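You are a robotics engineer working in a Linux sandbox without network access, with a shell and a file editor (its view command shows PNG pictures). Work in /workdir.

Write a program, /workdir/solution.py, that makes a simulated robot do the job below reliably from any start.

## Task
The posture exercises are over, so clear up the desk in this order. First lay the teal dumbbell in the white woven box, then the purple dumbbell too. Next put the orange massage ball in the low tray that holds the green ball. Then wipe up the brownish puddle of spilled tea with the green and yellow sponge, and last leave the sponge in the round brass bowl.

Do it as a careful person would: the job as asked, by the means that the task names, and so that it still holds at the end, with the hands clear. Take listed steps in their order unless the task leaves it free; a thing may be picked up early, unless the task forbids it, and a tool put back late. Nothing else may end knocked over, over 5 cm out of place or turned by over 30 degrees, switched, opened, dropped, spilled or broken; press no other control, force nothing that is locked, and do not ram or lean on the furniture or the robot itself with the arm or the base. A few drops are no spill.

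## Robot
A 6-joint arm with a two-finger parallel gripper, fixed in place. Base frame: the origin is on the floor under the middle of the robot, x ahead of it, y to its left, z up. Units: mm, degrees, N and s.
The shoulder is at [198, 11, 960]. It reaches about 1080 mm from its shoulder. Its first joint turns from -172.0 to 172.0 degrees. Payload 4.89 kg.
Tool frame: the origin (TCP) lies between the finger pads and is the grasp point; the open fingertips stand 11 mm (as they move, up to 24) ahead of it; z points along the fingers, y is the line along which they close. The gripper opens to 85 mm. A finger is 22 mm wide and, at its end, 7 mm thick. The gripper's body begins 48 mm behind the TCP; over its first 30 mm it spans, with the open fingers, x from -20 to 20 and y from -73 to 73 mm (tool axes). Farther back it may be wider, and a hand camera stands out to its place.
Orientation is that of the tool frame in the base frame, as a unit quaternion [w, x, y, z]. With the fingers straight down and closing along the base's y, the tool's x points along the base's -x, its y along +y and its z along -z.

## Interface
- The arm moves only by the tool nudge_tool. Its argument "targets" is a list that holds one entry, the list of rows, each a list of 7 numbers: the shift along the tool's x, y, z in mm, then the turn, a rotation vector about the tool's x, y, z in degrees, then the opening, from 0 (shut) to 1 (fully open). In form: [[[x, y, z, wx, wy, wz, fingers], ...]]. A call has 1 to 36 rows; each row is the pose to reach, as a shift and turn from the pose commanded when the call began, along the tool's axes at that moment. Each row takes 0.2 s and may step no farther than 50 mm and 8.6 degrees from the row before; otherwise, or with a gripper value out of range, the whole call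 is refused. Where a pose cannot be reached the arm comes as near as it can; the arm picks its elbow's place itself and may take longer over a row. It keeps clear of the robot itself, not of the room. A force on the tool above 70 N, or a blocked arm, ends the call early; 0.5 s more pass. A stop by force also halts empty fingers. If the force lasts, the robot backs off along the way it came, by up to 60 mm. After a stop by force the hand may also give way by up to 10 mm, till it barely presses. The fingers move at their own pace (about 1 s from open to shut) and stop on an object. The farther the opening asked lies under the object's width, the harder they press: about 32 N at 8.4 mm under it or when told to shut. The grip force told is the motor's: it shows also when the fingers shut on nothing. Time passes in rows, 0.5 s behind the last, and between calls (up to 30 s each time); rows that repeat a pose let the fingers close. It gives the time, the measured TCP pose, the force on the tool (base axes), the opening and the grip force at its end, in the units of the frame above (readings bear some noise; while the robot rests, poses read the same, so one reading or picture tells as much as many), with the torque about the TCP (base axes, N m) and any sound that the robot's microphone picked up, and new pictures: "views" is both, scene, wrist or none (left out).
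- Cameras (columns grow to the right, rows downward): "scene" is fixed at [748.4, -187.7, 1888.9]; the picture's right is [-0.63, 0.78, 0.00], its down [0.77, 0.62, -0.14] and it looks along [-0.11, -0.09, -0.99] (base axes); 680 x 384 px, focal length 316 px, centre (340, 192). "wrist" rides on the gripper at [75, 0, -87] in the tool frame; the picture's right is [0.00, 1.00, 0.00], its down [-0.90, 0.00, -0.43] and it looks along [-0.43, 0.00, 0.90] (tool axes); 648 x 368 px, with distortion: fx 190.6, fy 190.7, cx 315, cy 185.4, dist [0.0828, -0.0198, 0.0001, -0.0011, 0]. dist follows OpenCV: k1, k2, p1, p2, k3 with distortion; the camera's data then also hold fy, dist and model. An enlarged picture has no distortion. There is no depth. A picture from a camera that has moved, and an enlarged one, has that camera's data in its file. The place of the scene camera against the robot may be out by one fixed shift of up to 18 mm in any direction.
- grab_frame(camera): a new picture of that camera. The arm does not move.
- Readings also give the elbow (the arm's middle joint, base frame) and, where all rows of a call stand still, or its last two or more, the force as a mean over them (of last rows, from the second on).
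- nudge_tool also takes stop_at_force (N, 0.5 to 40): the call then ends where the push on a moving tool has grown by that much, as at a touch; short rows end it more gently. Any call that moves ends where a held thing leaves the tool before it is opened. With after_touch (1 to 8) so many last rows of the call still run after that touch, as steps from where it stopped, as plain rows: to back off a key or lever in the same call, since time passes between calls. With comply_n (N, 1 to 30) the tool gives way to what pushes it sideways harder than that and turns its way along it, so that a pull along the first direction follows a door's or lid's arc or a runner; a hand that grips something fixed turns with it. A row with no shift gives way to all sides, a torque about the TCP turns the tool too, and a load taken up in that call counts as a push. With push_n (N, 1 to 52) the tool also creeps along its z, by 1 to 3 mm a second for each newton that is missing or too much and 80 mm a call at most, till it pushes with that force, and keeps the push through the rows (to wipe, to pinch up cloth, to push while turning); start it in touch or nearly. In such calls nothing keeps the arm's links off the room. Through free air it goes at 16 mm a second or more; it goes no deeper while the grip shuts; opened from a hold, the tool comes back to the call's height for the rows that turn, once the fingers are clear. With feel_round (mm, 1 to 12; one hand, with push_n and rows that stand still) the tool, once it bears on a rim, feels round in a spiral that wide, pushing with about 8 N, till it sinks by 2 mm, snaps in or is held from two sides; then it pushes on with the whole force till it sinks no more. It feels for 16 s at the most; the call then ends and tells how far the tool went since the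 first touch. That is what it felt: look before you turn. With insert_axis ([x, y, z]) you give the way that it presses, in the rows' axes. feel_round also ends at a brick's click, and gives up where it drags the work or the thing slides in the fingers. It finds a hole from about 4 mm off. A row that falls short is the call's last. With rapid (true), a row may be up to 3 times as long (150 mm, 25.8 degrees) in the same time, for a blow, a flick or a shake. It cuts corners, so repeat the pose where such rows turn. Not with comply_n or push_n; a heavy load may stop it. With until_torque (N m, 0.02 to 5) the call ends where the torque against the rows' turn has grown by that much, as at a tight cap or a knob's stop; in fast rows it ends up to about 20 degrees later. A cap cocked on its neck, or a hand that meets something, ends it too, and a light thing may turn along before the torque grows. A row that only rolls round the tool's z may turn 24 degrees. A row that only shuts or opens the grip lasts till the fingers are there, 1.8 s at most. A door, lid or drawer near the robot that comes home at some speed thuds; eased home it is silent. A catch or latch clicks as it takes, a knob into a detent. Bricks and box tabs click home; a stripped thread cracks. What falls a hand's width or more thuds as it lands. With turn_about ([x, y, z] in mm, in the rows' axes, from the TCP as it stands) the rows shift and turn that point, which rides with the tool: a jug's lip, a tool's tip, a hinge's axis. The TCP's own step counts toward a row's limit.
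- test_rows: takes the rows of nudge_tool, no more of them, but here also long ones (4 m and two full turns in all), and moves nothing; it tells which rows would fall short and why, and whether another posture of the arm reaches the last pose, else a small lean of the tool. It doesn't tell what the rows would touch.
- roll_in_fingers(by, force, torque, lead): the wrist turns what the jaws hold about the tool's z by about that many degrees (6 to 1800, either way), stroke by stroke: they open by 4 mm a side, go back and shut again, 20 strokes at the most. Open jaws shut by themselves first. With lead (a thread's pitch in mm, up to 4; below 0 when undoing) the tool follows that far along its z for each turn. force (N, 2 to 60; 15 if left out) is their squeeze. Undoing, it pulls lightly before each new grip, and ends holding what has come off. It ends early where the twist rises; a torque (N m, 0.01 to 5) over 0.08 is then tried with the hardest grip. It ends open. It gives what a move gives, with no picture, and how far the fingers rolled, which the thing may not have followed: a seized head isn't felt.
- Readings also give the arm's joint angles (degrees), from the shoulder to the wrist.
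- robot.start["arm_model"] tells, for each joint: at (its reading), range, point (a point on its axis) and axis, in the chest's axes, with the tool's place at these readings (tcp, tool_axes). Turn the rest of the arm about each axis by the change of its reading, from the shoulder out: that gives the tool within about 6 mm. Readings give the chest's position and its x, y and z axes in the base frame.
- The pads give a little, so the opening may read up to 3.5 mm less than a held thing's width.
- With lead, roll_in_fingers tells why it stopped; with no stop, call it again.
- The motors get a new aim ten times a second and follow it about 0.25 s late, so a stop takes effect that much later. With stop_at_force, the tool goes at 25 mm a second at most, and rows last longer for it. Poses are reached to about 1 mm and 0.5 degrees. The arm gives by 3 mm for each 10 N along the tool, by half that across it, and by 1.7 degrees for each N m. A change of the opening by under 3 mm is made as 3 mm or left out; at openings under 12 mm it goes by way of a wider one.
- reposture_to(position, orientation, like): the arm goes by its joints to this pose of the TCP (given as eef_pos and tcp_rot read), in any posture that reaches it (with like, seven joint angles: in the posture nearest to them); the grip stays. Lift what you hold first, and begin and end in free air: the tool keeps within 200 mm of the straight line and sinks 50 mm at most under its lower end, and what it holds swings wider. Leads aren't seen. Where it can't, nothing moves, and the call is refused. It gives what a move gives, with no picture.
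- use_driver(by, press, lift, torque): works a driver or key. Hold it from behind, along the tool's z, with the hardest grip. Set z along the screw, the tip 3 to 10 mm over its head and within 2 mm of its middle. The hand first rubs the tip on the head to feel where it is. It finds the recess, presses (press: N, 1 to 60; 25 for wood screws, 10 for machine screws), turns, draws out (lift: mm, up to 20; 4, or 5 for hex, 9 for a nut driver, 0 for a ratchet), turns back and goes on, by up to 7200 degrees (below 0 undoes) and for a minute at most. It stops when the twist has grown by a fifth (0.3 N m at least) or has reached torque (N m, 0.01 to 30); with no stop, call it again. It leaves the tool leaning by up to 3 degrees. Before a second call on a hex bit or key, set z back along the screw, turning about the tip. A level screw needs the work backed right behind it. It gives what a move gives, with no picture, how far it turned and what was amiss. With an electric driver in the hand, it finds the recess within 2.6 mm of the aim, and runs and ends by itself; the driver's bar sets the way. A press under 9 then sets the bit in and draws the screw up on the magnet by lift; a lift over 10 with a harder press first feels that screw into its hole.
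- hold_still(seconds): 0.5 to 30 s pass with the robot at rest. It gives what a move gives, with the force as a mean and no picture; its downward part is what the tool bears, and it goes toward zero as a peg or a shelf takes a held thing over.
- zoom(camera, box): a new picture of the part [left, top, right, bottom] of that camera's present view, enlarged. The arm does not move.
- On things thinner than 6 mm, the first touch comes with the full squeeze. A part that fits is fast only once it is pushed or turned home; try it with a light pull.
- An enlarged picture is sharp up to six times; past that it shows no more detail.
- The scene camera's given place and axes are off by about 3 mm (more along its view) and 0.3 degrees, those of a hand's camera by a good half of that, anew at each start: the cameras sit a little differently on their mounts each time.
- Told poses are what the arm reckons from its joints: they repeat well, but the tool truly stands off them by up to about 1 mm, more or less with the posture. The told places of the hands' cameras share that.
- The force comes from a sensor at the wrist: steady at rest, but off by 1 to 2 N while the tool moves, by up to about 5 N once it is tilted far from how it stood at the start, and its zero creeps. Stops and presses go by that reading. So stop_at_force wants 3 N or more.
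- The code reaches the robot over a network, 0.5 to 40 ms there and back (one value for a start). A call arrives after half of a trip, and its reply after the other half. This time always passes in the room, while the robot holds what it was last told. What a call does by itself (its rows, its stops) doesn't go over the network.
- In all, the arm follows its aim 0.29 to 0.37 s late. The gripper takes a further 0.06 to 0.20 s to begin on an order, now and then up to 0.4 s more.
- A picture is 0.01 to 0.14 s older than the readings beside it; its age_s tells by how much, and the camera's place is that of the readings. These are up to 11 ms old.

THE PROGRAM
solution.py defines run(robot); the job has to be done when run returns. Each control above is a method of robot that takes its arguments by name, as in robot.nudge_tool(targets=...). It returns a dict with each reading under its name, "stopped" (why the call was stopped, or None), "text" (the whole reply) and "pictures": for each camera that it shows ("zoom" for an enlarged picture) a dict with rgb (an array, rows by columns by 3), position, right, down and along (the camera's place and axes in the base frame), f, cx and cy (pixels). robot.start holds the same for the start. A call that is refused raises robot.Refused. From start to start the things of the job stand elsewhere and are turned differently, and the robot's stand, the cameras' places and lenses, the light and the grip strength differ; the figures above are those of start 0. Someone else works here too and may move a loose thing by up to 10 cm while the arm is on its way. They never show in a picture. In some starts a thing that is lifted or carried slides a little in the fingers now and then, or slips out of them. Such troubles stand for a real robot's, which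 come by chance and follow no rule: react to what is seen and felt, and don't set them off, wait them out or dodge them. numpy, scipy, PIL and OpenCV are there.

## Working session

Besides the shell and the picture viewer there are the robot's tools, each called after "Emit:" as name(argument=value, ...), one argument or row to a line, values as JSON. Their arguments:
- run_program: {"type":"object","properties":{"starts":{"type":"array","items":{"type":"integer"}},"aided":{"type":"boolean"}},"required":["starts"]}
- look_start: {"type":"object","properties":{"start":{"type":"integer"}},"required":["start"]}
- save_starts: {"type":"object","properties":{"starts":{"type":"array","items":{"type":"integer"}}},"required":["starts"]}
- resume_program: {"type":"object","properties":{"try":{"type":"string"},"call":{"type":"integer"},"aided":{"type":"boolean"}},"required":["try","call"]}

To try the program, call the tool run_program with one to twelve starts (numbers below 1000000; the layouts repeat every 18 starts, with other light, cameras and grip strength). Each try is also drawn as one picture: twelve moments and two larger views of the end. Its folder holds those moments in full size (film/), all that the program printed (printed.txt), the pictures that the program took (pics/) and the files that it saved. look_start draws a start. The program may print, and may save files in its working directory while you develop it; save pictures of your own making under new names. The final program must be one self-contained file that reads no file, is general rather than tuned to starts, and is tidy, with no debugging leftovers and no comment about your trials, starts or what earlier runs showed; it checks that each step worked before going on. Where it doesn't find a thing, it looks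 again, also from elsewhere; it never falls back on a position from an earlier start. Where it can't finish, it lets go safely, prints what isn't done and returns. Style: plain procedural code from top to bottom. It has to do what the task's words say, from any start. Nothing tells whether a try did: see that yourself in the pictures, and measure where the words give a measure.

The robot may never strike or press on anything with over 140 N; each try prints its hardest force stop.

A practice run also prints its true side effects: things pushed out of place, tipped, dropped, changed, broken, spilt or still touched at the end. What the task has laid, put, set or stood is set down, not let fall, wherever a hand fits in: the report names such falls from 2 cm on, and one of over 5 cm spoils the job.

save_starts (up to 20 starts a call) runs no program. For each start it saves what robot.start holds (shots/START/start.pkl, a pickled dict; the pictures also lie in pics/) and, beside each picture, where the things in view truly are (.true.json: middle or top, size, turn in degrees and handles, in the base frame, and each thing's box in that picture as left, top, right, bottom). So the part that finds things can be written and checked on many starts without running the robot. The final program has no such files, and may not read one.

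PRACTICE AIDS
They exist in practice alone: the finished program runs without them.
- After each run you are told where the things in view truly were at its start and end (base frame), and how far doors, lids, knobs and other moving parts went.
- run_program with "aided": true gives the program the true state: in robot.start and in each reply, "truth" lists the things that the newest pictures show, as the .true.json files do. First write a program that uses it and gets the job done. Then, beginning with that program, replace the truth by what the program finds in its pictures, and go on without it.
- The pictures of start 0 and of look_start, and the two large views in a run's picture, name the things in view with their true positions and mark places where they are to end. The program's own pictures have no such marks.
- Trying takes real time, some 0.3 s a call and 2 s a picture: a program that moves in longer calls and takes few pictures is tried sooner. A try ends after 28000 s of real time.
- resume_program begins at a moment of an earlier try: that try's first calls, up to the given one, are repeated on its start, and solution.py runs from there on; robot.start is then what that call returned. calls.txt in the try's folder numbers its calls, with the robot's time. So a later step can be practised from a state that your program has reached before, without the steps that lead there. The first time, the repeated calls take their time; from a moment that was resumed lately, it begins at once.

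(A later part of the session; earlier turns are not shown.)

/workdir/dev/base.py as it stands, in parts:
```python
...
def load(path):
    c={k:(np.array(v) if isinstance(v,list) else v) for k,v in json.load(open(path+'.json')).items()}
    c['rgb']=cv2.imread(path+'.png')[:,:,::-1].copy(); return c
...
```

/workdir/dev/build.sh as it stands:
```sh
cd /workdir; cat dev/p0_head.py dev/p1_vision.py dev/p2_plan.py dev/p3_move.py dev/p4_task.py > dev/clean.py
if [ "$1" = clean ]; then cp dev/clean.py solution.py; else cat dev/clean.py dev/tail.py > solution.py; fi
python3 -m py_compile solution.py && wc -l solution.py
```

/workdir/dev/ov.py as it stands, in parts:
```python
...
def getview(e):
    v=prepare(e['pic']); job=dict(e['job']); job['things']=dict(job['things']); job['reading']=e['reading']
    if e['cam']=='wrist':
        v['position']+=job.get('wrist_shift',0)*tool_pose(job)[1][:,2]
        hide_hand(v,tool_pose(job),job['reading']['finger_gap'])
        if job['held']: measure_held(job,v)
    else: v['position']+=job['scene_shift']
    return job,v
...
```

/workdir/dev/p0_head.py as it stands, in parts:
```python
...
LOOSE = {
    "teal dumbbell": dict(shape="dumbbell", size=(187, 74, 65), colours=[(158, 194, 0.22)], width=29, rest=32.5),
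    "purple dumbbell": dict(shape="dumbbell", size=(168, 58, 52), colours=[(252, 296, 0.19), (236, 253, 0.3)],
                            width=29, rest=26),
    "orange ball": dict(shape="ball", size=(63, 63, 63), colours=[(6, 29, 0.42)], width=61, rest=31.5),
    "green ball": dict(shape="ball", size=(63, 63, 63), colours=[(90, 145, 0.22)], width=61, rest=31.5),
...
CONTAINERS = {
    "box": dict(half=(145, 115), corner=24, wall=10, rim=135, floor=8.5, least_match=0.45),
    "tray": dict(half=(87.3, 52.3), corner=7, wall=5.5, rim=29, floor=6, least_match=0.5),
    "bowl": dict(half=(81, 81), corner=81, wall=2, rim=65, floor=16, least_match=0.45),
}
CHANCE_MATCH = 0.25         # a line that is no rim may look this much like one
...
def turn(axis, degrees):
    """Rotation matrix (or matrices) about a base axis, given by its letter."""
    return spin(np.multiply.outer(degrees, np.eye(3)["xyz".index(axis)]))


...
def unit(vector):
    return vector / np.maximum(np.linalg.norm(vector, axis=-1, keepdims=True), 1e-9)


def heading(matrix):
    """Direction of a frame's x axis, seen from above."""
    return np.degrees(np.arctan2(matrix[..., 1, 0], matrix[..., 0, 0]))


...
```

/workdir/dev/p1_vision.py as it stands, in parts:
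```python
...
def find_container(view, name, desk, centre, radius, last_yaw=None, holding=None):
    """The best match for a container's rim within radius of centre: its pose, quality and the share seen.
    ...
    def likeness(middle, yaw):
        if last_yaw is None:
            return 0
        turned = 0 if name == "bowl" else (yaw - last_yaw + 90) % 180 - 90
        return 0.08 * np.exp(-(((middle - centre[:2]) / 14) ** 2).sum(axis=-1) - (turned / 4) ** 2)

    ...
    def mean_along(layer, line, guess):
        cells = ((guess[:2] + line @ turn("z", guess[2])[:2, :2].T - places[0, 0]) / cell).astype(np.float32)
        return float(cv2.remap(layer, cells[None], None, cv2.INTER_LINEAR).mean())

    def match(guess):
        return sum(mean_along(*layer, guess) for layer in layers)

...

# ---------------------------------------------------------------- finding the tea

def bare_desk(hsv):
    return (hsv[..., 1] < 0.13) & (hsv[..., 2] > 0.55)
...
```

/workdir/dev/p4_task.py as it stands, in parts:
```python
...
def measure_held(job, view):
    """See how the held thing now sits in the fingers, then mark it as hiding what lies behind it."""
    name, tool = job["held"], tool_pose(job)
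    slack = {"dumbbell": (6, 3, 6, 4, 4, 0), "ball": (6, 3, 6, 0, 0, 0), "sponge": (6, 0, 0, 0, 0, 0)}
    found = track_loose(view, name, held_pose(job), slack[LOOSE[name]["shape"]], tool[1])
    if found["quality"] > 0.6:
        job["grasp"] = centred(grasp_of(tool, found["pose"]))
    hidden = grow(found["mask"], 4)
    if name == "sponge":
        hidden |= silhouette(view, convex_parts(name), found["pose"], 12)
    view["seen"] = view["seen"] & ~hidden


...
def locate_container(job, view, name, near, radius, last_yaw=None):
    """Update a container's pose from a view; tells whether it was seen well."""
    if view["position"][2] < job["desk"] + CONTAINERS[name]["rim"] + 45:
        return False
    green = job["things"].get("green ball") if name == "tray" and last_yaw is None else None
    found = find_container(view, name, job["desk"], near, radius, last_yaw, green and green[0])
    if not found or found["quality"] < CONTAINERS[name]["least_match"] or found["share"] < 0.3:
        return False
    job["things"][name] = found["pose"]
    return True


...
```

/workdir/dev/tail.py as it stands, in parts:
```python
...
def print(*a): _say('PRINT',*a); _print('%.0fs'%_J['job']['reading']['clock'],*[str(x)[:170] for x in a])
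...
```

```bash
cd /workdir && grep -B4 -A22 'held thing left' runs/011_start15/log.txt | cut -c1-210 | head -34; echo; grep -B4 -A22 'held thing left' runs/011_start2/log.txt | cut -c1-210 | head -34; echo; sed -n 1,60p runs/011_start17/log.txt | grep -E 'teal|MOVED' | cut -c1-170
```

```text
 65.2 plan grasp purple dumbbell at [ 692.9 -251.9  747. ] lean 0 j6 -44 spare 241 58.0 0.5s
 68.0 #35  track purple dumbbell q 0.97 [0.  0.1 0. ] err [-1.1  0.2  0. ] -0.1 tilt 0
 71.8 #37  track purple dumbbell q 0.97 [-0.1 -0.1  0. ] err [-1.2  0.   0. ] -0.1 tilt 0
 74.2 #38 fingers 0 28.7 30.7 F [-2.6, -0.5, 3.0] [692.7, -251.9, 747.2]
 76.2 #40 STOP stopped in row 5: the held thing left the tool; the commanded pose is now the measured one [692.4, -251.5, 836.7] F [0.6, 0.1, 0.0] gap 0.0 14.0
 77.6 PRINT lay the purple dumbbell in the box: stopped in row 5: the held thing left the tool; the commanded pose is now the measured one
 86.0 #44  cont box q 0.68 s 1.00 [ 667.8 -497.4  715. ] err [-2.2  2.6] 0.0 tilt 0
 86.0 #44  cont bowl q 0.69 s 1.00 [982.6 223.1 715. ] err [-2.4  1.1]
 86.0 #44  loose teal dumbbell q 0.89 s 1.02 [ 669.  -447.3  756. ] err [-1.   1.7  0. ] -0.0 tilt 0 
 86.0 #44  loose purple dumbbell q 0.90 s 1.00 [ 691.2 -250.1  741. ] err [-0.8  0.9  0. ] 0.1 tilt 0 
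 86.0 #44  loose orange ball q 0.84 s 1.09 [719.6  18.  746.5] err [-1.4 -1.   0.5] 
 86.0 #44  loose green ball q 0.96 s 1.08 [911.1 -70.7 746.5] err [ 1.1  0.3 -5.5] 
 86.0 #44  loose sponge q 0.97 s 1.07 [619.  -29.7 731. ] err [-1.   0.3  0. ] 0.3 tilt 0 
 86.0 #45  cont tray q 0.93 s 1.00 [867.9 -70.  715. ] err [-2.1  1. ] -0.0 tilt 0
 86.0 plan grasp purple dumbbell at [ 691.2 -250.1  747. ] lean 0 j6 -41 spare 243 58.0 0.7s
 92.3 #47  loose teal dumbbell q 0.66 s 0.78 [ 670.  -449.8  756. ] err [-0.  -0.8  0. ] -0.4 tilt 0 
 92.3 #47  loose purple dumbbell q 0.97 s 0.91 [ 690.9 -251.1  741. ] err [-1.1 -0.1  0. ] 0.1 tilt 0 
 92.3 #47  loose orange ball q 0.84 s 1.03 [720.   19.8 746.5] err [-1.   0.8  0.5] 
 92.3 #47  loose sponge q 0.97 s 1.03 [617.3 -30.1 731. ] err [-2.7 -0.1  0. ] -0.4 tilt 0 
 92.3 plan grasp purple dumbbell at [ 690.9 -251.1  747. ] lean 0 j6 -41 spare 243 58.0 0.6s
 95.2 #49  track purple dumbbell q 0.97 [-0.  0.  0.] err [-1.1 -0.   0. ] 0.1 tilt 0
 99.0 #51  track purple dumbbell q 0.98 [-0.3  0.   0. ] err [-1.4 -0.   0. ] 0.2 tilt 0
101.4 #52 fingers 0 28.7 31.2 F [0.8, 0.6, 0.4] [691.1, -251.2, 747.2]
110.0 #57  track purple dumbbell q 0.98 [0.1 0.5 4.5] err [-0.8  0.8  4.2] 0.1 tilt 0
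110.0 #57  held purple dumbbell in tool [ 0.1 -0.   1.7] pitch 2.4 roll 1.9 err [-0.8  0.3  4.2] 0.1 tilt 0 gap 28.7 30.9 F [0.7, 0.6, -10.1]
110.0 #57  cont box q 0.79 s 0.61 [ 672.8 -499.9  715. ] err [2.8 0.1] -0.0 tilt 0
110.0 #57  loose teal dumbbell q 0.97 s 0.59 [ 668.8 -449.   756. ] err [-1.2  0.   0. ] -0.0 tilt 0 
117.9 #60 STOP stopped in row 14: the force on the tool changed by as much as was asked; the commanded pose now lies on the row's line, as far al [681.4, -530.2, 759.9] F [0.9, -0.4, -7.6] gap 28.7 30.3

 55.6 plan grasp purple dumbbell at [ 661.1 -317.1  747. ] lean 0 j6 -39 spare 242 58.0 0.4s
 58.3 #29  track purple dumbbell q 0.97 [-0.4 -0.3  0. ] err [0.7 2.6 0. ] 0.2 tilt 0
 61.9 #31  track purple dumbbell q 0.97 [-0.5 -0.8  0. ] err [0.6 2.1 0. ] -0.1 tilt 0
 64.3 #32 fingers 0 28.4 41.7 F [-4.5, -1.9, 2.6] [660.7, -318.9, 747.7]
 64.3 #33 STOP stopped in row 6: the held thing left the tool; the commanded pose is now the measured one [661.8, -317.6, 779.3] F [-0.3, 0.5, 1.1] gap 0.0 5.5
 65.8 PRINT lay the purple dumbbell in the box: stopped in row 6: the held thing left the tool; the commanded pose is now the measured one
 76.3 #38  cont box q 0.75 s 1.00 [ 672.7 -545.   715. ] err [2.7 5. ] 0.0 tilt 0
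 76.3 #38  cont bowl q 0.79 s 1.00 [840. 115. 715.] err [ 3. -2.]
 76.3 #38  loose teal dumbbell q 0.87 s 1.02 [ 673.4 -492.8  756. ] err [2.4 4.2 0. ] 0.4 tilt 0 
 76.3 #38  loose purple dumbbell q 0.83 s 1.03 [ 663.3 -314.5  741. ] err [4.3 2.5 0. ] -0.3 tilt 0 
 76.3 #38  loose orange ball q 0.76 s 1.12 [783.8 -73.6 746.5] err [ 2.8 -0.6  0.5] 
 76.3 #38  loose green ball q 0.89 s 1.10 [910.7 -83.6 746.5] err [ 3.7  3.4 -5.5] 
 76.3 #38  loose sponge q 0.86 s 1.08 [634.8 -69.1 731. ] err [3.8 3.9 0. ] 1.2 tilt 0 
 76.3 #39  cont tray q 0.85 s 1.00 [ 910.8 -125.7  715. ] err [0.8 1.3] 0.1 tilt 0
 76.3 plan grasp purple dumbbell at [ 663.3 -314.5  747. ] lean 0 j6 -39 spare 241 58.0 0.7s
 82.5 #41  loose teal dumbbell q 0.75 s 0.92 [ 672.3 -495.6  756. ] err [1.3 1.4 0. ] 0.3 tilt 0 
 82.5 #41  loose purple dumbbell q 0.96 s 0.91 [ 660.7 -314.4  741. ] err [1.7 2.6 0. ] 0.3 tilt 0 
 82.5 #41  loose orange ball q 0.88 s 1.04 [784.  -68.1 746.5] err [3.  4.9 0.5] 
 82.5 #41  loose sponge q 0.97 s 1.02 [630.6 -68.1 731. ] err [-0.4  4.9  0. ] -0.6 tilt 0 
 82.5 plan grasp purple dumbbell at [ 660.7 -314.4  747. ] lean 0 j6 -39 spare 244 58.0 0.5s
 85.3 #43  track purple dumbbell q 0.97 [-0.4 -0.2  0. ] err [1.3 2.4 0. ] 0.3 tilt 0
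 89.1 #45  track purple dumbbell q 0.97 [-0.7 -0.7  0. ] err [1.  1.9 0. ] 0.4 tilt 0
 91.7 #46 fingers 0 28.8 41.8 F [0.5, -3.0, -0.9] [660.7, -315.7, 747.4]
100.2 #51  track purple dumbbell q 0.98 [-0.5  2.6  4.4] err [1.  2.2 4.1] -0.4 tilt 1
100.2 #51  held purple dumbbell in tool [ 0.5 -0.   2. ] pitch 1.2 roll 4.7 err [ 1.  -0.4  4.1] -0.4 tilt 1 gap 28.8 42.0 F [0.5, 0.5, -9.7]
100.2 #51  cont box q 0.71 s 0.69 [ 681.8 -546.1  715. ] err [11.8  3.9] 1.0 tilt 0
100.2 #51  loose teal dumbbell q 0.97 s 0.71 [ 671.8 -493.8  756. ] err [0.8 3.2 0. ] 0.4 tilt 0 
108.8 #54 STOP stopped in row 13: the force on the tool changed by as much as was asked; the commanded pose now lies on the row's line, as far al [690.4, -595.0, 758.7] F [1.0, -0.1, -8.9] gap 28.8 41.6

  4.7 #2  loose teal dumbbell q 0.89 s 1.02 [ 720.4 -198.3  747.5] err [10.4  1.7 -0.5] 0.8 tilt 0 
 11.3 plan grasp teal dumbbell at [ 713.8 -197.5  753.4] lean 10 j6 -27 spare 195 58.0 1.0s
 15.0 #7  loose teal dumbbell q 0.97 s 0.94 [ 711.3 -198.5  747.5] err [ 1.3  1.5 -0.5] 0.2 tilt 0 
 15.0 plan grasp teal dumbbell at [ 712.4 -198.5  753.4] lean 10 j6 -26 spare 196 58.0 0.6s
 15.0 TRUTH MOVED teal dumbbell [ 710. -200.  748.] -> [ 738. -188.  748.]
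 17.6 #9  track teal dumbbell q 0.98 [28.2 12.3  0. ] err [ 1.5  1.8 -0.5] 0.4 tilt 0
 19.6 plan grasp teal dumbbell at [ 712.4 -198.5  753.4] lean 10 j6 -26 spare 196 58.0 0.8s
 19.6 #11  loose teal dumbbell q 0.97 s 0.93 [ 739.6 -185.9  747.5] err [ 1.6  2.1 -0.5] 0.5 tilt 0 
 19.6 plan grasp teal dumbbell at [ 740.6 -185.9  753.4] lean 10 j6 -24 spare 172 58.0 0.8s
 22.5 #13  loose teal dumbbell q 0.97 s 0.93 [ 739.4 -186.2  747.5] err [ 1.4  1.8 -0.5] 0.6 tilt 0 
 22.5 plan grasp teal dumbbell at [ 740.4 -186.2  753.4] lean 10 j6 -24 spare 172 58.0 0.6s
 25.1 #15  track teal dumbbell q 0.98 [-0.3 -0.1  0. ] err [ 1.1  1.7 -0.5] 0.4 tilt 0
 28.9 #17  track teal dumbbell q 0.98 [-0.7 -0.3  0. ] err [ 0.6  1.5 -0.5] 0.3 tilt 0
 40.9 #23  track teal dumbbell q 0.98 [0.1 0.6 1.8] err [2.2 1.7 1.6] 0.1 tilt 0
 40.9 #23  held teal dumbbell in tool [-0.1 -0.   4.1] pitch 10.1 roll 0.2 err [2.2 1.1 1.6] 0.1 tilt 0 gap 28.4 29.9 F [-0.5, -0.5, -20.1]
 51.8 #27  track teal dumbbell q 0.98 [-0.2  0.6 -1. ] err [1.3 1.4 0.3] 0.6 tilt 0
 51.8 #27  held teal dumbbell in tool [-0.   0.   5.2] pitch 9.0 roll 0.3 err [1.3 0.8 0.3] 0.6 tilt 0 gap 28.4 29.4 F [0.0, -0.9, -16.7]
 59.7 #31  loose teal dumbbell q 0.94 s 0.93 [ 722.1 -497.4  756. ] err [1.1 1.6 0. ] 0.5 tilt 0 
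 59.7 == lay the teal dumbbell in the box None
 63.4 #33  loose teal dumbbell q 0.94 s 0.49 [ 722.1 -498.7  756. ] err [1.1 0.3 0. ] -0.3 tilt 0 
```

```bash
cd /workdir && cat > dev/t_stats.py <<'E'
import re,glob,sys,numpy as np
for n in ('box','tray','bowl'):
    R=[]
    for f in sorted(sum([glob.glob(p+'/log.txt') for p in sys.argv[1:]],[])):
        for l in open(f):
            m=re.search(r'#(\d+)  cont %s q (\S+) s (\S+) \[.*?\] err \[(.*?)\]'%n,l)
            if m:
                e=np.array(m[4].split(),float); R.append((np.linalg.norm(e),float(m[2]),float(m[3]),f[5:-8],m[1]))
    R=[r for r in R if int(r[4])>3]
    print(n,len(R),np.percentile([r[0] for r in R],[50,90,99]).round(1),'q',np.percentile([r[1] for r in R],[0,2,10,50]).round(2))
    for r in R:
        if r[0]>7.5 or r[1]<0.55: print('   ',np.round(r[0],1),*r[1:])
E
python3 dev/t_stats.py 'runs/009*' 'runs/01[01]*'
```

```text
box 92 [ 3.   5.7 11.9] q [0.45 0.6  0.68 0.81]
    8.0 0.74 1.0 010_start9 140
    10.6 0.66 0.69 011_start14 39
    7.8 0.77 1.0 011_start14 147
    4.2 0.45 0.13 011_start15 20
    12.4 0.71 0.69 011_start2 51
    5.5 0.48 0.14 011_start5 20
    11.8 0.64 0.68 011_start5 43
tray 88 [  2.3   4.5 114.6] q [0.25 0.25 0.55 0.85]
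    1.2 0.5 0.61 010_start11 61
    3.9 0.25 0.0 010_start11 103
    122.3 0.63 0.23 010_start7 125
    1.6 0.25 0.0 011_start1 128
    4.8 0.5 0.61 011_start14 62
    2.3 0.25 0.0 011_start14 106
    2.3 0.25 0.0 011_start14 135
    3.0 0.25 0.0 011_start15 122
    4.0 0.4 0.34 011_start17 109
    113.5 0.55 0.18 011_start2 117
bowl 106 [ 2.5  5.2 97.8] q [0.3  0.33 0.44 0.68]
    3.1 0.42 0.32 009_start6 78
    68.8 0.55 0.01 009_start6 104
    1.2 0.49 1.0 009_start6 130
    1.1 0.5 0.65 010_start10 78
    3.6 0.33 0.22 010_start10 109
    5.6 0.51 0.32 010_start11 76
    1.8 0.54 0.91 010_start11 103
    3.0 0.48 0.16 010_start11 134
    0.5 0.54 1.0 010_start12 177
    5.7 0.43 0.51 010_start7 75
    1.9 0.31 0.03 010_start7 101
    1.1 0.53 0.95 010_start7 125
    4.6 0.44 0.36 010_start9 77
    97.2 0.53 0.03 010_start9 103
    0.4 0.54 1.0 010_start9 129
    0.7 0.42 0.52 011_start1 75
    1.6 0.45 0.18 011_start1 102
    3.3 0.43 0.6 011_start13 77
    1.7 0.39 0.09 011_start13 105
    3.3 0.54 1.0 011_start13 133
    3.1 0.4 0.53 011_start14 77
    102.1 0.57 0.02 011_start16 75
    3.5 0.48 0.23 011_start16 132
    2.1 0.52 1.0 011_start17 145
    97.8 0.57 0.02 011_start4 75
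    3.6 0.49 1.0 011_start4 103
    95.4 0.57 0.01 011_start4 132
    3.6 0.3 0.44 011_start5 81
    7.7 0.33 0.0 011_start5 110
    3.4 0.48 1.0 011_start5 136
```

```bash
cd /workdir && for f in runs/009*/log.txt runs/01[01]*/log.txt; do echo -n "$f "; grep -A8 '== wipe up the tea' $f | grep -m1 'cont bowl' | cut -c1-100; done; python3 dev/ov.py 11.14:39,17 11.2:51 11.5:43
```

```text
runs/009_start3/log.txt 270.8 #146  cont bowl q 0.78 s 0.66 [805.8 149.8 715. ] err [ 1.8 -3.2]
runs/009_start6/log.txt 242.4 #132  cont bowl q 0.79 s 0.63 [807.6 163.2 715. ] err [-1.4 -0.8]
runs/010_start10/log.txt 258.9 #139  cont bowl q 0.72 s 0.67 [863.1  76.2 715. ] err [-0.9  1.2]
runs/010_start11/log.txt 254.1 #136  cont bowl q 0.60 s 0.66 [841.2 165.9 715. ] err [ 0.2 -3.1]
runs/010_start12/log.txt 313.8 #169  cont bowl q 0.73 s 0.62 [1063.1  159.5  715. ] err [ 0.1 -0.5]
runs/010_start7/log.txt 246.6 #127  cont bowl q 0.73 s 0.66 [926.9 170.  715. ] err [ 1.9 -0. ]
runs/010_start8/log.txt 241.3 #131  cont bowl q 0.90 s 0.60 [1010.8  145.9  715. ] err [ 0.8 -2.1]
runs/010_start9/log.txt 248.9 #131  cont bowl q 0.73 s 0.66 [878.5 156.6 715. ] err [-0.5  0.6]
runs/011_start1/log.txt 247.4 #130  cont bowl q 0.88 s 0.63 [981.3  89.9 715. ] err [-0.7  0.9]
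runs/011_start13/log.txt 255.4 #135  cont bowl q 0.72 s 0.66 [900.3 100.3 715. ] err [ 1.3 -0.7]
runs/011_start14/log.txt 266.0 #137  cont bowl q 0.78 s 0.65 [860.2 160.6 715. ] err [-0.8  1.6]
runs/011_start15/log.txt 289.6 #152  cont bowl q 0.79 s 0.60 [982.5 221.7 715. ] err [-2.5 -0.3]
runs/011_start16/log.txt 248.8 #134  cont bowl q 0.69 s 0.66 [842.2 131.5 715. ] err [-1.8 -1.5]
runs/011_start17/log.txt 258.5 #137  cont bowl q 0.74 s 0.62 [1047.7  153.5  715. ] err [-0.3 -0.5]
runs/011_start2/log.txt 283.5 #143  cont bowl q 0.68 s 0.66 [840.3 117.2 715. ] err [3.3 0.2]
runs/011_start4/log.txt 242.6 #134  cont bowl q 0.60 s 0.65 [892.1 203.4 715. ] err [ 1.1 -0.6]
runs/011_start5/log.txt 254.8 #138  cont bowl q 0.73 s 0.66 [868.2 185.8 715. ] err [ 2.2 -1.2]
```

View /workdir/dev/t.png

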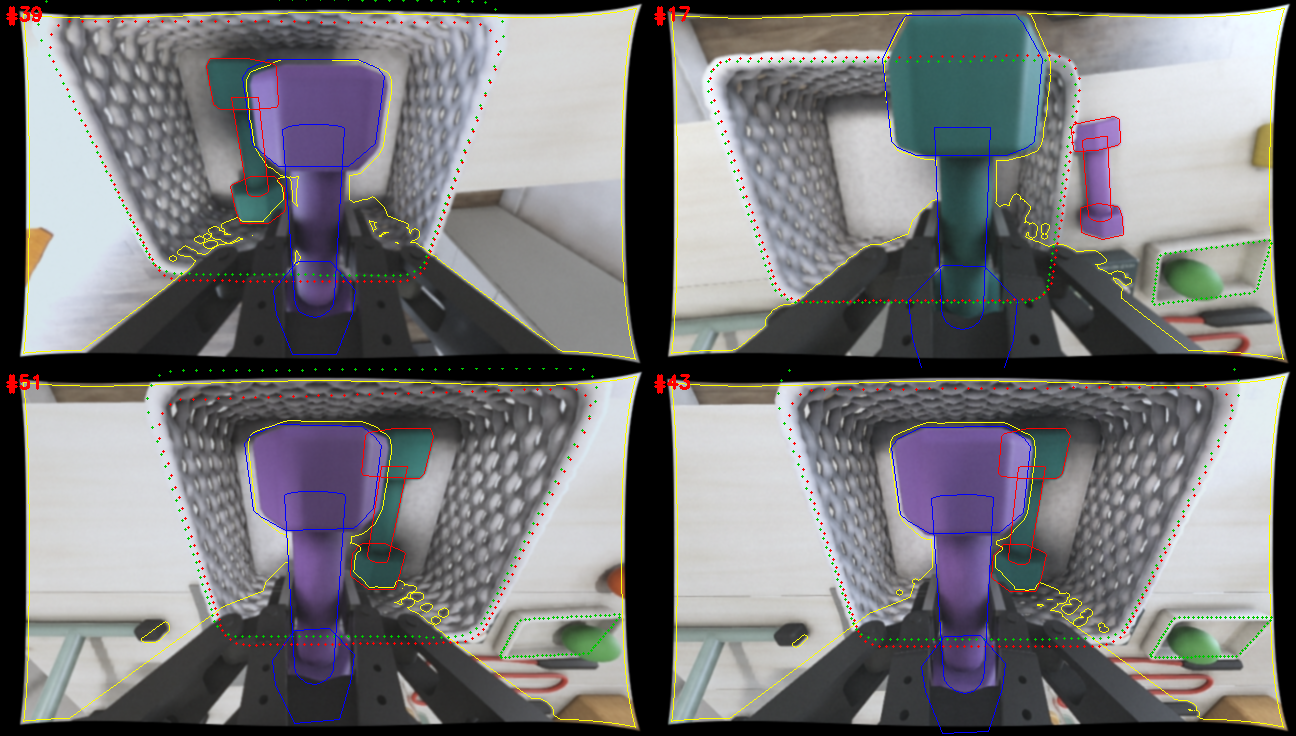

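```bash
cd /workdir && cat > dev/t_cont.py <<'E'
import sys,pickle,glob
sys.path.insert(0,'dev'); from ov import *
np.set_printoptions(precision=1,suppress=True,linewidth=200)
name=sys.argv[1]; R=[]; rng=np.random.default_rng(0)
for f in sorted(sum([glob.glob(p+'/views.pkl') for p in sys.argv[2:]],[])):
    log=open(f[:-9]+'log.txt').read()
    for e in pickle.load(open(f,'rb')):
        if e['cam']!='wrist' or '#%d  cont %s'%(e['call'],name) not in log or name not in e['T']: continue
        job,v=getview(e); P=job['things'][name]; T=e['T'][name]
        r=[]
        for c in (P[0],np.append(T[0][:2]+50*unit(rng.normal(size=2)),715)):
            g=find_container(v,name,715,c,125,heading(P[1])); r+=[np.linalg.norm(g['pose'][0][:2]-T[0][:2]),g['quality'],g['share']]
        ok=[r[k+1]>CONTAINERS[name]['least_match'] and r[k+2]>0.35 for k in (0,3)]
        R.append([r[0] if ok[0] else np.nan,r[3] if ok[1] else np.nan])
        if np.nanmax(R[-1]+[0])>7: print(f[5:-10],e['call'],e['job']['held'],np.round(r,2).tolist())
R=np.array(R); print(name,len(R),'unseen',np.isnan(R).sum(0),np.nanpercentile(R,[50,90,100],axis=0).T.round(1).tolist())
E
(python3 dev/t_cont.py box 'runs/009*' 'runs/01[01]*' > dev/o1.txt) & (python3 dev/t_cont.py tray 'runs/009*' 'runs/01[01]*'; python3 dev/t_cont.py bowl 'runs/009*' 'runs/01[01]*') > dev/o2.txt; wait; cat dev/o1.txt dev/o2.txt
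python3 - <<'E'
p='dev/p1_vision.py'; s=open(p).read()
a=s.index("    def match(guess):\n"); b=s.index("\n\n# ---------------------------------------------------------------- finding the tea")
s=s[:a]+'''    def share(guess):
        return mean_along(seen.astype(np.float32), layers[0][1], guess)

    def quality(guess):
        return CHANCE_MATCH + sum(mean_along(*layer, guess) for layer in layers) / max(share(guess), 0.35)

    guesses = [best[1]] if last_yaw is None else [best[1], np.append(centre[:2], last_yaw)]
    fits = [minimize(lambda guess: -quality(guess) - likeness(guess[:2], guess[2]), first, method="Nelder-Mead",
                     options=dict(initial_simplex=first + 1.5 * np.eye(4, 3, -1), xatol=0.1)) for first in guesses]
    fit = min(fits, key=lambda result: result.fun).x
    return dict(pose=(np.append(fit[:2], desk), turn("z", fit[2])), quality=quality(fit), share=share(fit))
'''+s[b:]
open(p,'w').write(s)
E
sh dev/build.sh
(python3 dev/t_cont.py box 'runs/009*' 'runs/01[01]*' > dev/o1.txt) & (python3 dev/t_cont.py tray 'runs/009*' 'runs/01[01]*'; python3 dev/t_cont.py bowl 'runs/009*' 'runs/01[01]*') > dev/o2.txt; wait; cat dev/o1.txt dev/o2.txt
```

```text
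010_start7 37 purple dumbbell [3.61, 0.73, 0.49, 9.15, 0.67, 0.61]
010_start9 37 purple dumbbell [2.72, 0.71, 0.47, 7.21, 0.61, 0.62]
011_start1 37 purple dumbbell [7.36, 0.66, 0.63, 4.34, 0.67, 0.54]
011_start14 39 purple dumbbell [10.57, 0.66, 0.69, 11.59, 0.67, 0.69]
011_start16 37 purple dumbbell [4.52, 0.77, 0.62, 8.11, 0.68, 0.7]
011_start2 51 purple dumbbell [12.43, 0.71, 0.69, 13.78, 0.71, 0.69]
011_start4 37 purple dumbbell [4.97, 0.63, 0.34, 15.66, 0.63, 0.5]
011_start5 43 purple dumbbell [11.84, 0.64, 0.68, 16.32, 0.67, 0.69]
box 72 unseen [3 2] [[2.6, 4.6, 12.4], [2.6, 6.4, 16.3]]
011_start13 62 orange ball [1.16, 0.64, 0.55, 13.8, 0.57, 0.56]
tray 68 unseen [9 9] [[2.2, 4.2, 4.8], [2.9, 4.6, 13.8]]
011_start13 77 sponge [3.33, 0.43, 0.6, 42.06, 0.5, 0.41]
011_start14 77 sponge [3.13, 0.4, 0.53, 40.69, 0.49, 0.38]
011_start5 81 sponge [3.57, 0.3, 0.44, 43.04, 0.45, 0.35]
bowl 86 unseen [20 17] [[2.0, 3.6, 5.2], [2.0, 4.0, 43.0]]
1440 solution.py
010_start7 37 purple dumbbell [2.0, 0.77, 0.43, 8.7, 0.68, 0.58]
011_start14 39 purple dumbbell [6.34, 0.8, 0.43, 11.67, 0.67, 0.69]
011_start2 51 purple dumbbell [4.32, 0.84, 0.44, 13.8, 0.71, 0.69]
011_start4 37 purple dumbbell [5.91, 0.63, 0.35, 14.08, 0.65, 0.44]
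011_start5 43 purple dumbbell [3.12, 0.79, 0.44, 16.3, 0.67, 0.69]
box 72 unseen [3 2] [[2.5, 4.0, 6.3], [2.6, 5.4, 16.3]]
011_start13 62 orange ball [1.19, 0.64, 0.55, 13.8, 0.57, 0.56]
tray 68 unseen [9 9] [[2.3, 4.3, 5.1], [2.9, 4.3, 13.8]]
011_start13 77 sponge [3.27, 0.43, 0.6, 42.83, 0.5, 0.41]
011_start14 77 sponge [3.72, 0.4, 0.53, 41.03, 0.49, 0.38]
011_start5 81 sponge [3.63, 0.3, 0.44, 43.22, 0.45, 0.35]
bowl 86 unseen [20 17] [[2.0, 3.6, 5.8], [2.1, 4.0, 43.2]]
```

```bash
cd /workdir && python3 - <<'E'
def sub(p,a,b):
    s=open(p).read(); assert s.count(a)==1,(p,a,s.count(a)); open(p,'w').write(s.replace(a,b))
sub('dev/p4_task.py','found["share"] < 0.3:','found["share"] < 0.35:')
sub('dev/p4_task.py','''    if found["quality"] > 0.6:
        job["grasp"]''','''    if found["quality"] > 0.8:
        job["grasp"]''')
sub('dev/p0_head.py','colours=[(6, 29, 0.42)], width=61','colours=[(6, 29, 0.42), (8, 22, 0.36)], width=61')
sub('dev/p0_head.py','''colours=[(158, 194, 0.22)], width=29, rest=32.5),''','''colours=[(158, 194, 0.22), (165, 188, 0.17)],
                          width=29, rest=32.5),''')
E
sh dev/build.sh; (python3 dev/t_scene.py 0 19 > dev/o1.txt &  python3 dev/t_scene.py 19 38 > dev/o2.txt; wait); cat dev/o1.txt dev/o2.txt | cut -d']' -f2 | cut -c1-130
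cat > dev/sum.sh <<'E'
cd /workdir; for d in runs/$1_start*; do echo "--- $d"; grep -E 'PRINT|MOVED|SHORT|touch False|track|ASLANT|Traceback' $d/log.txt | cut -c1-170 | grep -vE 'track .* q (0\.[89]|1\.0)|PRINT Done' ; done
E
```

```text
1441 solution.py
 teal 0.86 1/0|purp 0.86 2/-1|oran 0.84 2|gree 0.85 |spon 0.92 1/1|box 0.62 6/0|bowl 0.79 4|tray 0.65 2/-0| 1.5s
 teal 0.92 1/-0|purp 0.91 2/-0|oran 0.88 2|gree 0.88 |spon 0.99 3/0|box 0.72 5/-0|bowl 0.74 4|tray 0.74 2/0| 1.4s
 teal 0.86 1/-0|purp 0.84 1/-0|oran 0.82 2|gree 0.89 |spon 0.86 2/1|box 0.76 3/-0|bowl 0.79 4|tray 0.59 2/-0| 1.4s
 teal 0.88 1/0|purp 0.87 1/0|oran 0.84 3|gree 0.88 |spon 0.96 0/-0|box 0.73 4/0|bowl 0.69 4|tray 0.66 3/0| 1.5s
 teal 0.90 2/-1|purp 0.87 1/-1|oran 0.85 2|gree 0.92 |spon 0.92 0/2|box 0.68 3/-0|bowl 0.71 2|tray 0.83 1/-0| 1.4s
 teal 0.82 0/0|purp 0.79 1/-0|oran 0.79 3|gree 0.86 |spon 0.87 1/-1|box 0.75 4/-0|bowl 0.64 4|tray 0.66 | 1.4s
 teal 0.91 1/-1|purp 0.89 1/-1|oran 0.84 1|gree 0.89 |spon 0.93 1/0|box 0.72 1/0|bowl 0.75 2|tray 0.84 1/0| 1.4s
 teal 0.88 1/1|purp 0.87 2/-0|oran 0.86 0|gree 0.88 |spon 0.94 0/0|box 0.69 4/-0|bowl 0.69 3|tray 0.71 2/-0| 1.4s
 teal 0.88 1/0|purp 0.88 2/-0|oran 0.85 1|gree 0.90 |spon 0.96 0/0|box 0.67 3/-0|bowl 0.65 3|tray 0.68 1/-0| 1.5s
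 teal 0.84 0/1|purp 0.82 0/0|oran 0.81 4|gree 0.89 |spon 0.90 1/-0|box 0.73 5/0|bowl 0.66 6|tray 0.60 3/0| 1.6s
 teal 0.88 1/0|purp 0.85 2/0|oran 0.81 1|gree 0.93 |spon 0.89 2/1|box 0.60 8/1|bowl 0.75 2|tray 0.68 1/0| 1.6s
 teal 0.86 2/0|purp 0.88 2/0|oran 0.86 2|gree 0.86 |spon 0.92 1/1|box 0.76 4/0|bowl 0.66 5|tray 0.54 1/1| 1.6s
 teal 0.90 1/-0|purp 0.89 1/-0|oran 0.86 1|gree 0.88 |spon 0.95 1/0|box 0.72 3/-0|bowl 0.73 1|tray 0.86 2/-0| 1.5s
 teal 0.89 1/-1|purp 0.88 1/-0|oran 0.87 2|gree 0.85 |spon 0.94 2/0|box 0.80 5/0|bowl 0.68 5|tray 0.70 2/-0| 1.4s
 teal 0.91 1/0|purp 0.90 1/-0|oran 0.88 2|gree 0.88 |spon 0.96 0/0|box 0.75 4/0|bowl 0.71 4|tray 0.80 2/0| 1.4s
 teal 0.93 1/0|purp 0.89 1/-0|oran 0.88 2|gree 0.95 |spon 0.95 0/0|box 0.69 1/-0|bowl 0.70 1|tray 0.82 0/-0| 1.5s
 teal 0.84 0/0|purp 0.84 0/-0|oran 0.84 2|gree 0.92 |spon 0.91 1/-1|box 0.82 2/0|bowl 0.67 2|tray 0.63 1/-0| 1.6s
 teal 0.91 1/0|purp 0.90 1/1|oran 0.87 4|gree 0.90 |spon 0.98 0/0|box 0.77 3/0|bowl 0.66 6|tray 0.71 2/1| 1.4s
 teal 0.90 2/0|purp 0.91 3/-1|oran 0.88 1|gree 0.90 |spon 0.96 2/2|box 0.68 5/0|bowl 0.79 3|tray 0.67 1/0| 1.4s
 teal 0.85 0/-1|purp 0.84 1/-0|oran 0.77 3|gree 0.84 |spon 0.90 0/-2|box 0.61 2/0|bowl 0.70 3|tray 0.47 2/0| 1.5s
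 teal 0.89 2/-0|purp 0.89 2/-0|oran 0.88 0|gree 0.92 |spon 0.89 1/2|box 0.65 3/0|bowl 0.76 2|tray 0.75 1/0| 1.6s
 teal 0.93 1/-0|purp 0.88 0/-0|oran 0.84 2|gree 0.90 |spon 0.97 1/-0|box 0.78 4/-0|bowl 0.77 2|tray 0.77 1/-0| 1.5s
 teal 0.84 0/-0|purp 0.85 1/-0|oran 0.82 2|gree 0.90 |spon 0.94 2/-0|box 0.72 3/0|bowl 0.72 3|tray 0.78 1/0| 1.5s
 teal 0.90 1/0|purp 0.90 1/-0|oran 0.84 2|gree 0.89 |spon 0.96 1/-1|box 0.79 3/-0|bowl 0.56 3|tray 0.76 1/0| 1.4s
 teal 0.90 0/-0|purp 0.90 2/-0|oran 0.85 1|gree 0.88 |spon 0.95 1/1|box 0.67 2/-0|bowl 0.73 3|tray 0.82 1/-0| 1.3s
 teal 0.83 0/1|purp 0.82 1/-0|oran 0.82 2|gree 0.89 |spon 0.87 0/-1|box 0.71 3/0|bowl 0.62 6|tray 0.59 2/-0| 1.4s
 teal 0.85 0/-0|purp 0.84 0/-1|oran 0.82 2|gree 0.89 |spon 0.87 1/1|box 0.77 1/0|bowl 0.58 2|tray 0.63 1/0| 1.4s
 teal 0.91 0/0|purp 0.88 1/-0|oran 0.86 2|gree 0.87 |spon 0.95 2/-0|box 0.80 5/-0|bowl 0.72 2|tray 0.77 1/-0| 1.4s
 teal 0.84 0/-1|purp 0.81 1/-1|oran 0.82 2|gree 0.87 |spon 0.88 1/1|box 0.71 5/0|bowl 0.80 5|tray 0.65 2/-0| 1.5s
 teal 0.90 1/-0|purp 0.92 2/0|oran 0.88 1|gree 0.93 |spon 0.96 1/1|box 0.65 4/-0|bowl 0.75 4|tray 0.81 2/0| 1.4s
 teal 0.84 2/-0|purp 0.82 3/-1|oran 0.77 1|gree 0.88 |spon 0.81 1/-3|box 0.51 5/0|bowl 0.71 3|tray 0.61 1/-0| 1.7s
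 teal 0.83 0/-1|purp 0.83 1/-0|oran 0.83 2|gree 0.88 |spon 0.86 1/2|box 0.72 4/0|bowl 0.73 4|tray 0.70 1/0| 1.6s
 teal 0.92 0/0|purp 0.89 1/-0|oran 0.86 3|gree 0.91 |spon 0.97 1/-0|box 0.75 3/0|bowl 0.77 3|tray 0.81 1/-0| 1.4s
 teal 0.86 1/-0|purp 0.80 1/-1|oran 0.79 2|gree 0.82 |spon 0.86 2/0|box 0.69 4/-0|bowl 0.60 5|tray 0.45 1/-1| 1.5s
 teal 0.83 1/0|purp 0.83 1/-0|oran 0.80 3|gree 0.86 |spon 0.87 1/0|box 0.77 3/-0|bowl 0.78 3|tray 0.59 1/0| 1.6s
 teal 0.88 1/-0|purp 0.85 1/0|oran 0.83 3|gree 0.86 |spon 0.88 2/1|box 0.74 3/1|bowl 0.64 3|tray 0.55 0/0| 1.4s
 teal 0.91 0/0|purp 0.90 1/-0|oran 0.88 2|gree 0.91 |spon 0.96 0/1|box 0.75 3/0|bowl 0.72 3|tray 0.82 1/0| 1.5s
 teal 0.86 1/-0|purp 0.85 1/-1|oran 0.85 2|gree 0.90 |spon 0.94 1/-0|box 0.70 3/-0|bowl 0.71 3|tray 0.69 2/-0| 1.4s
```

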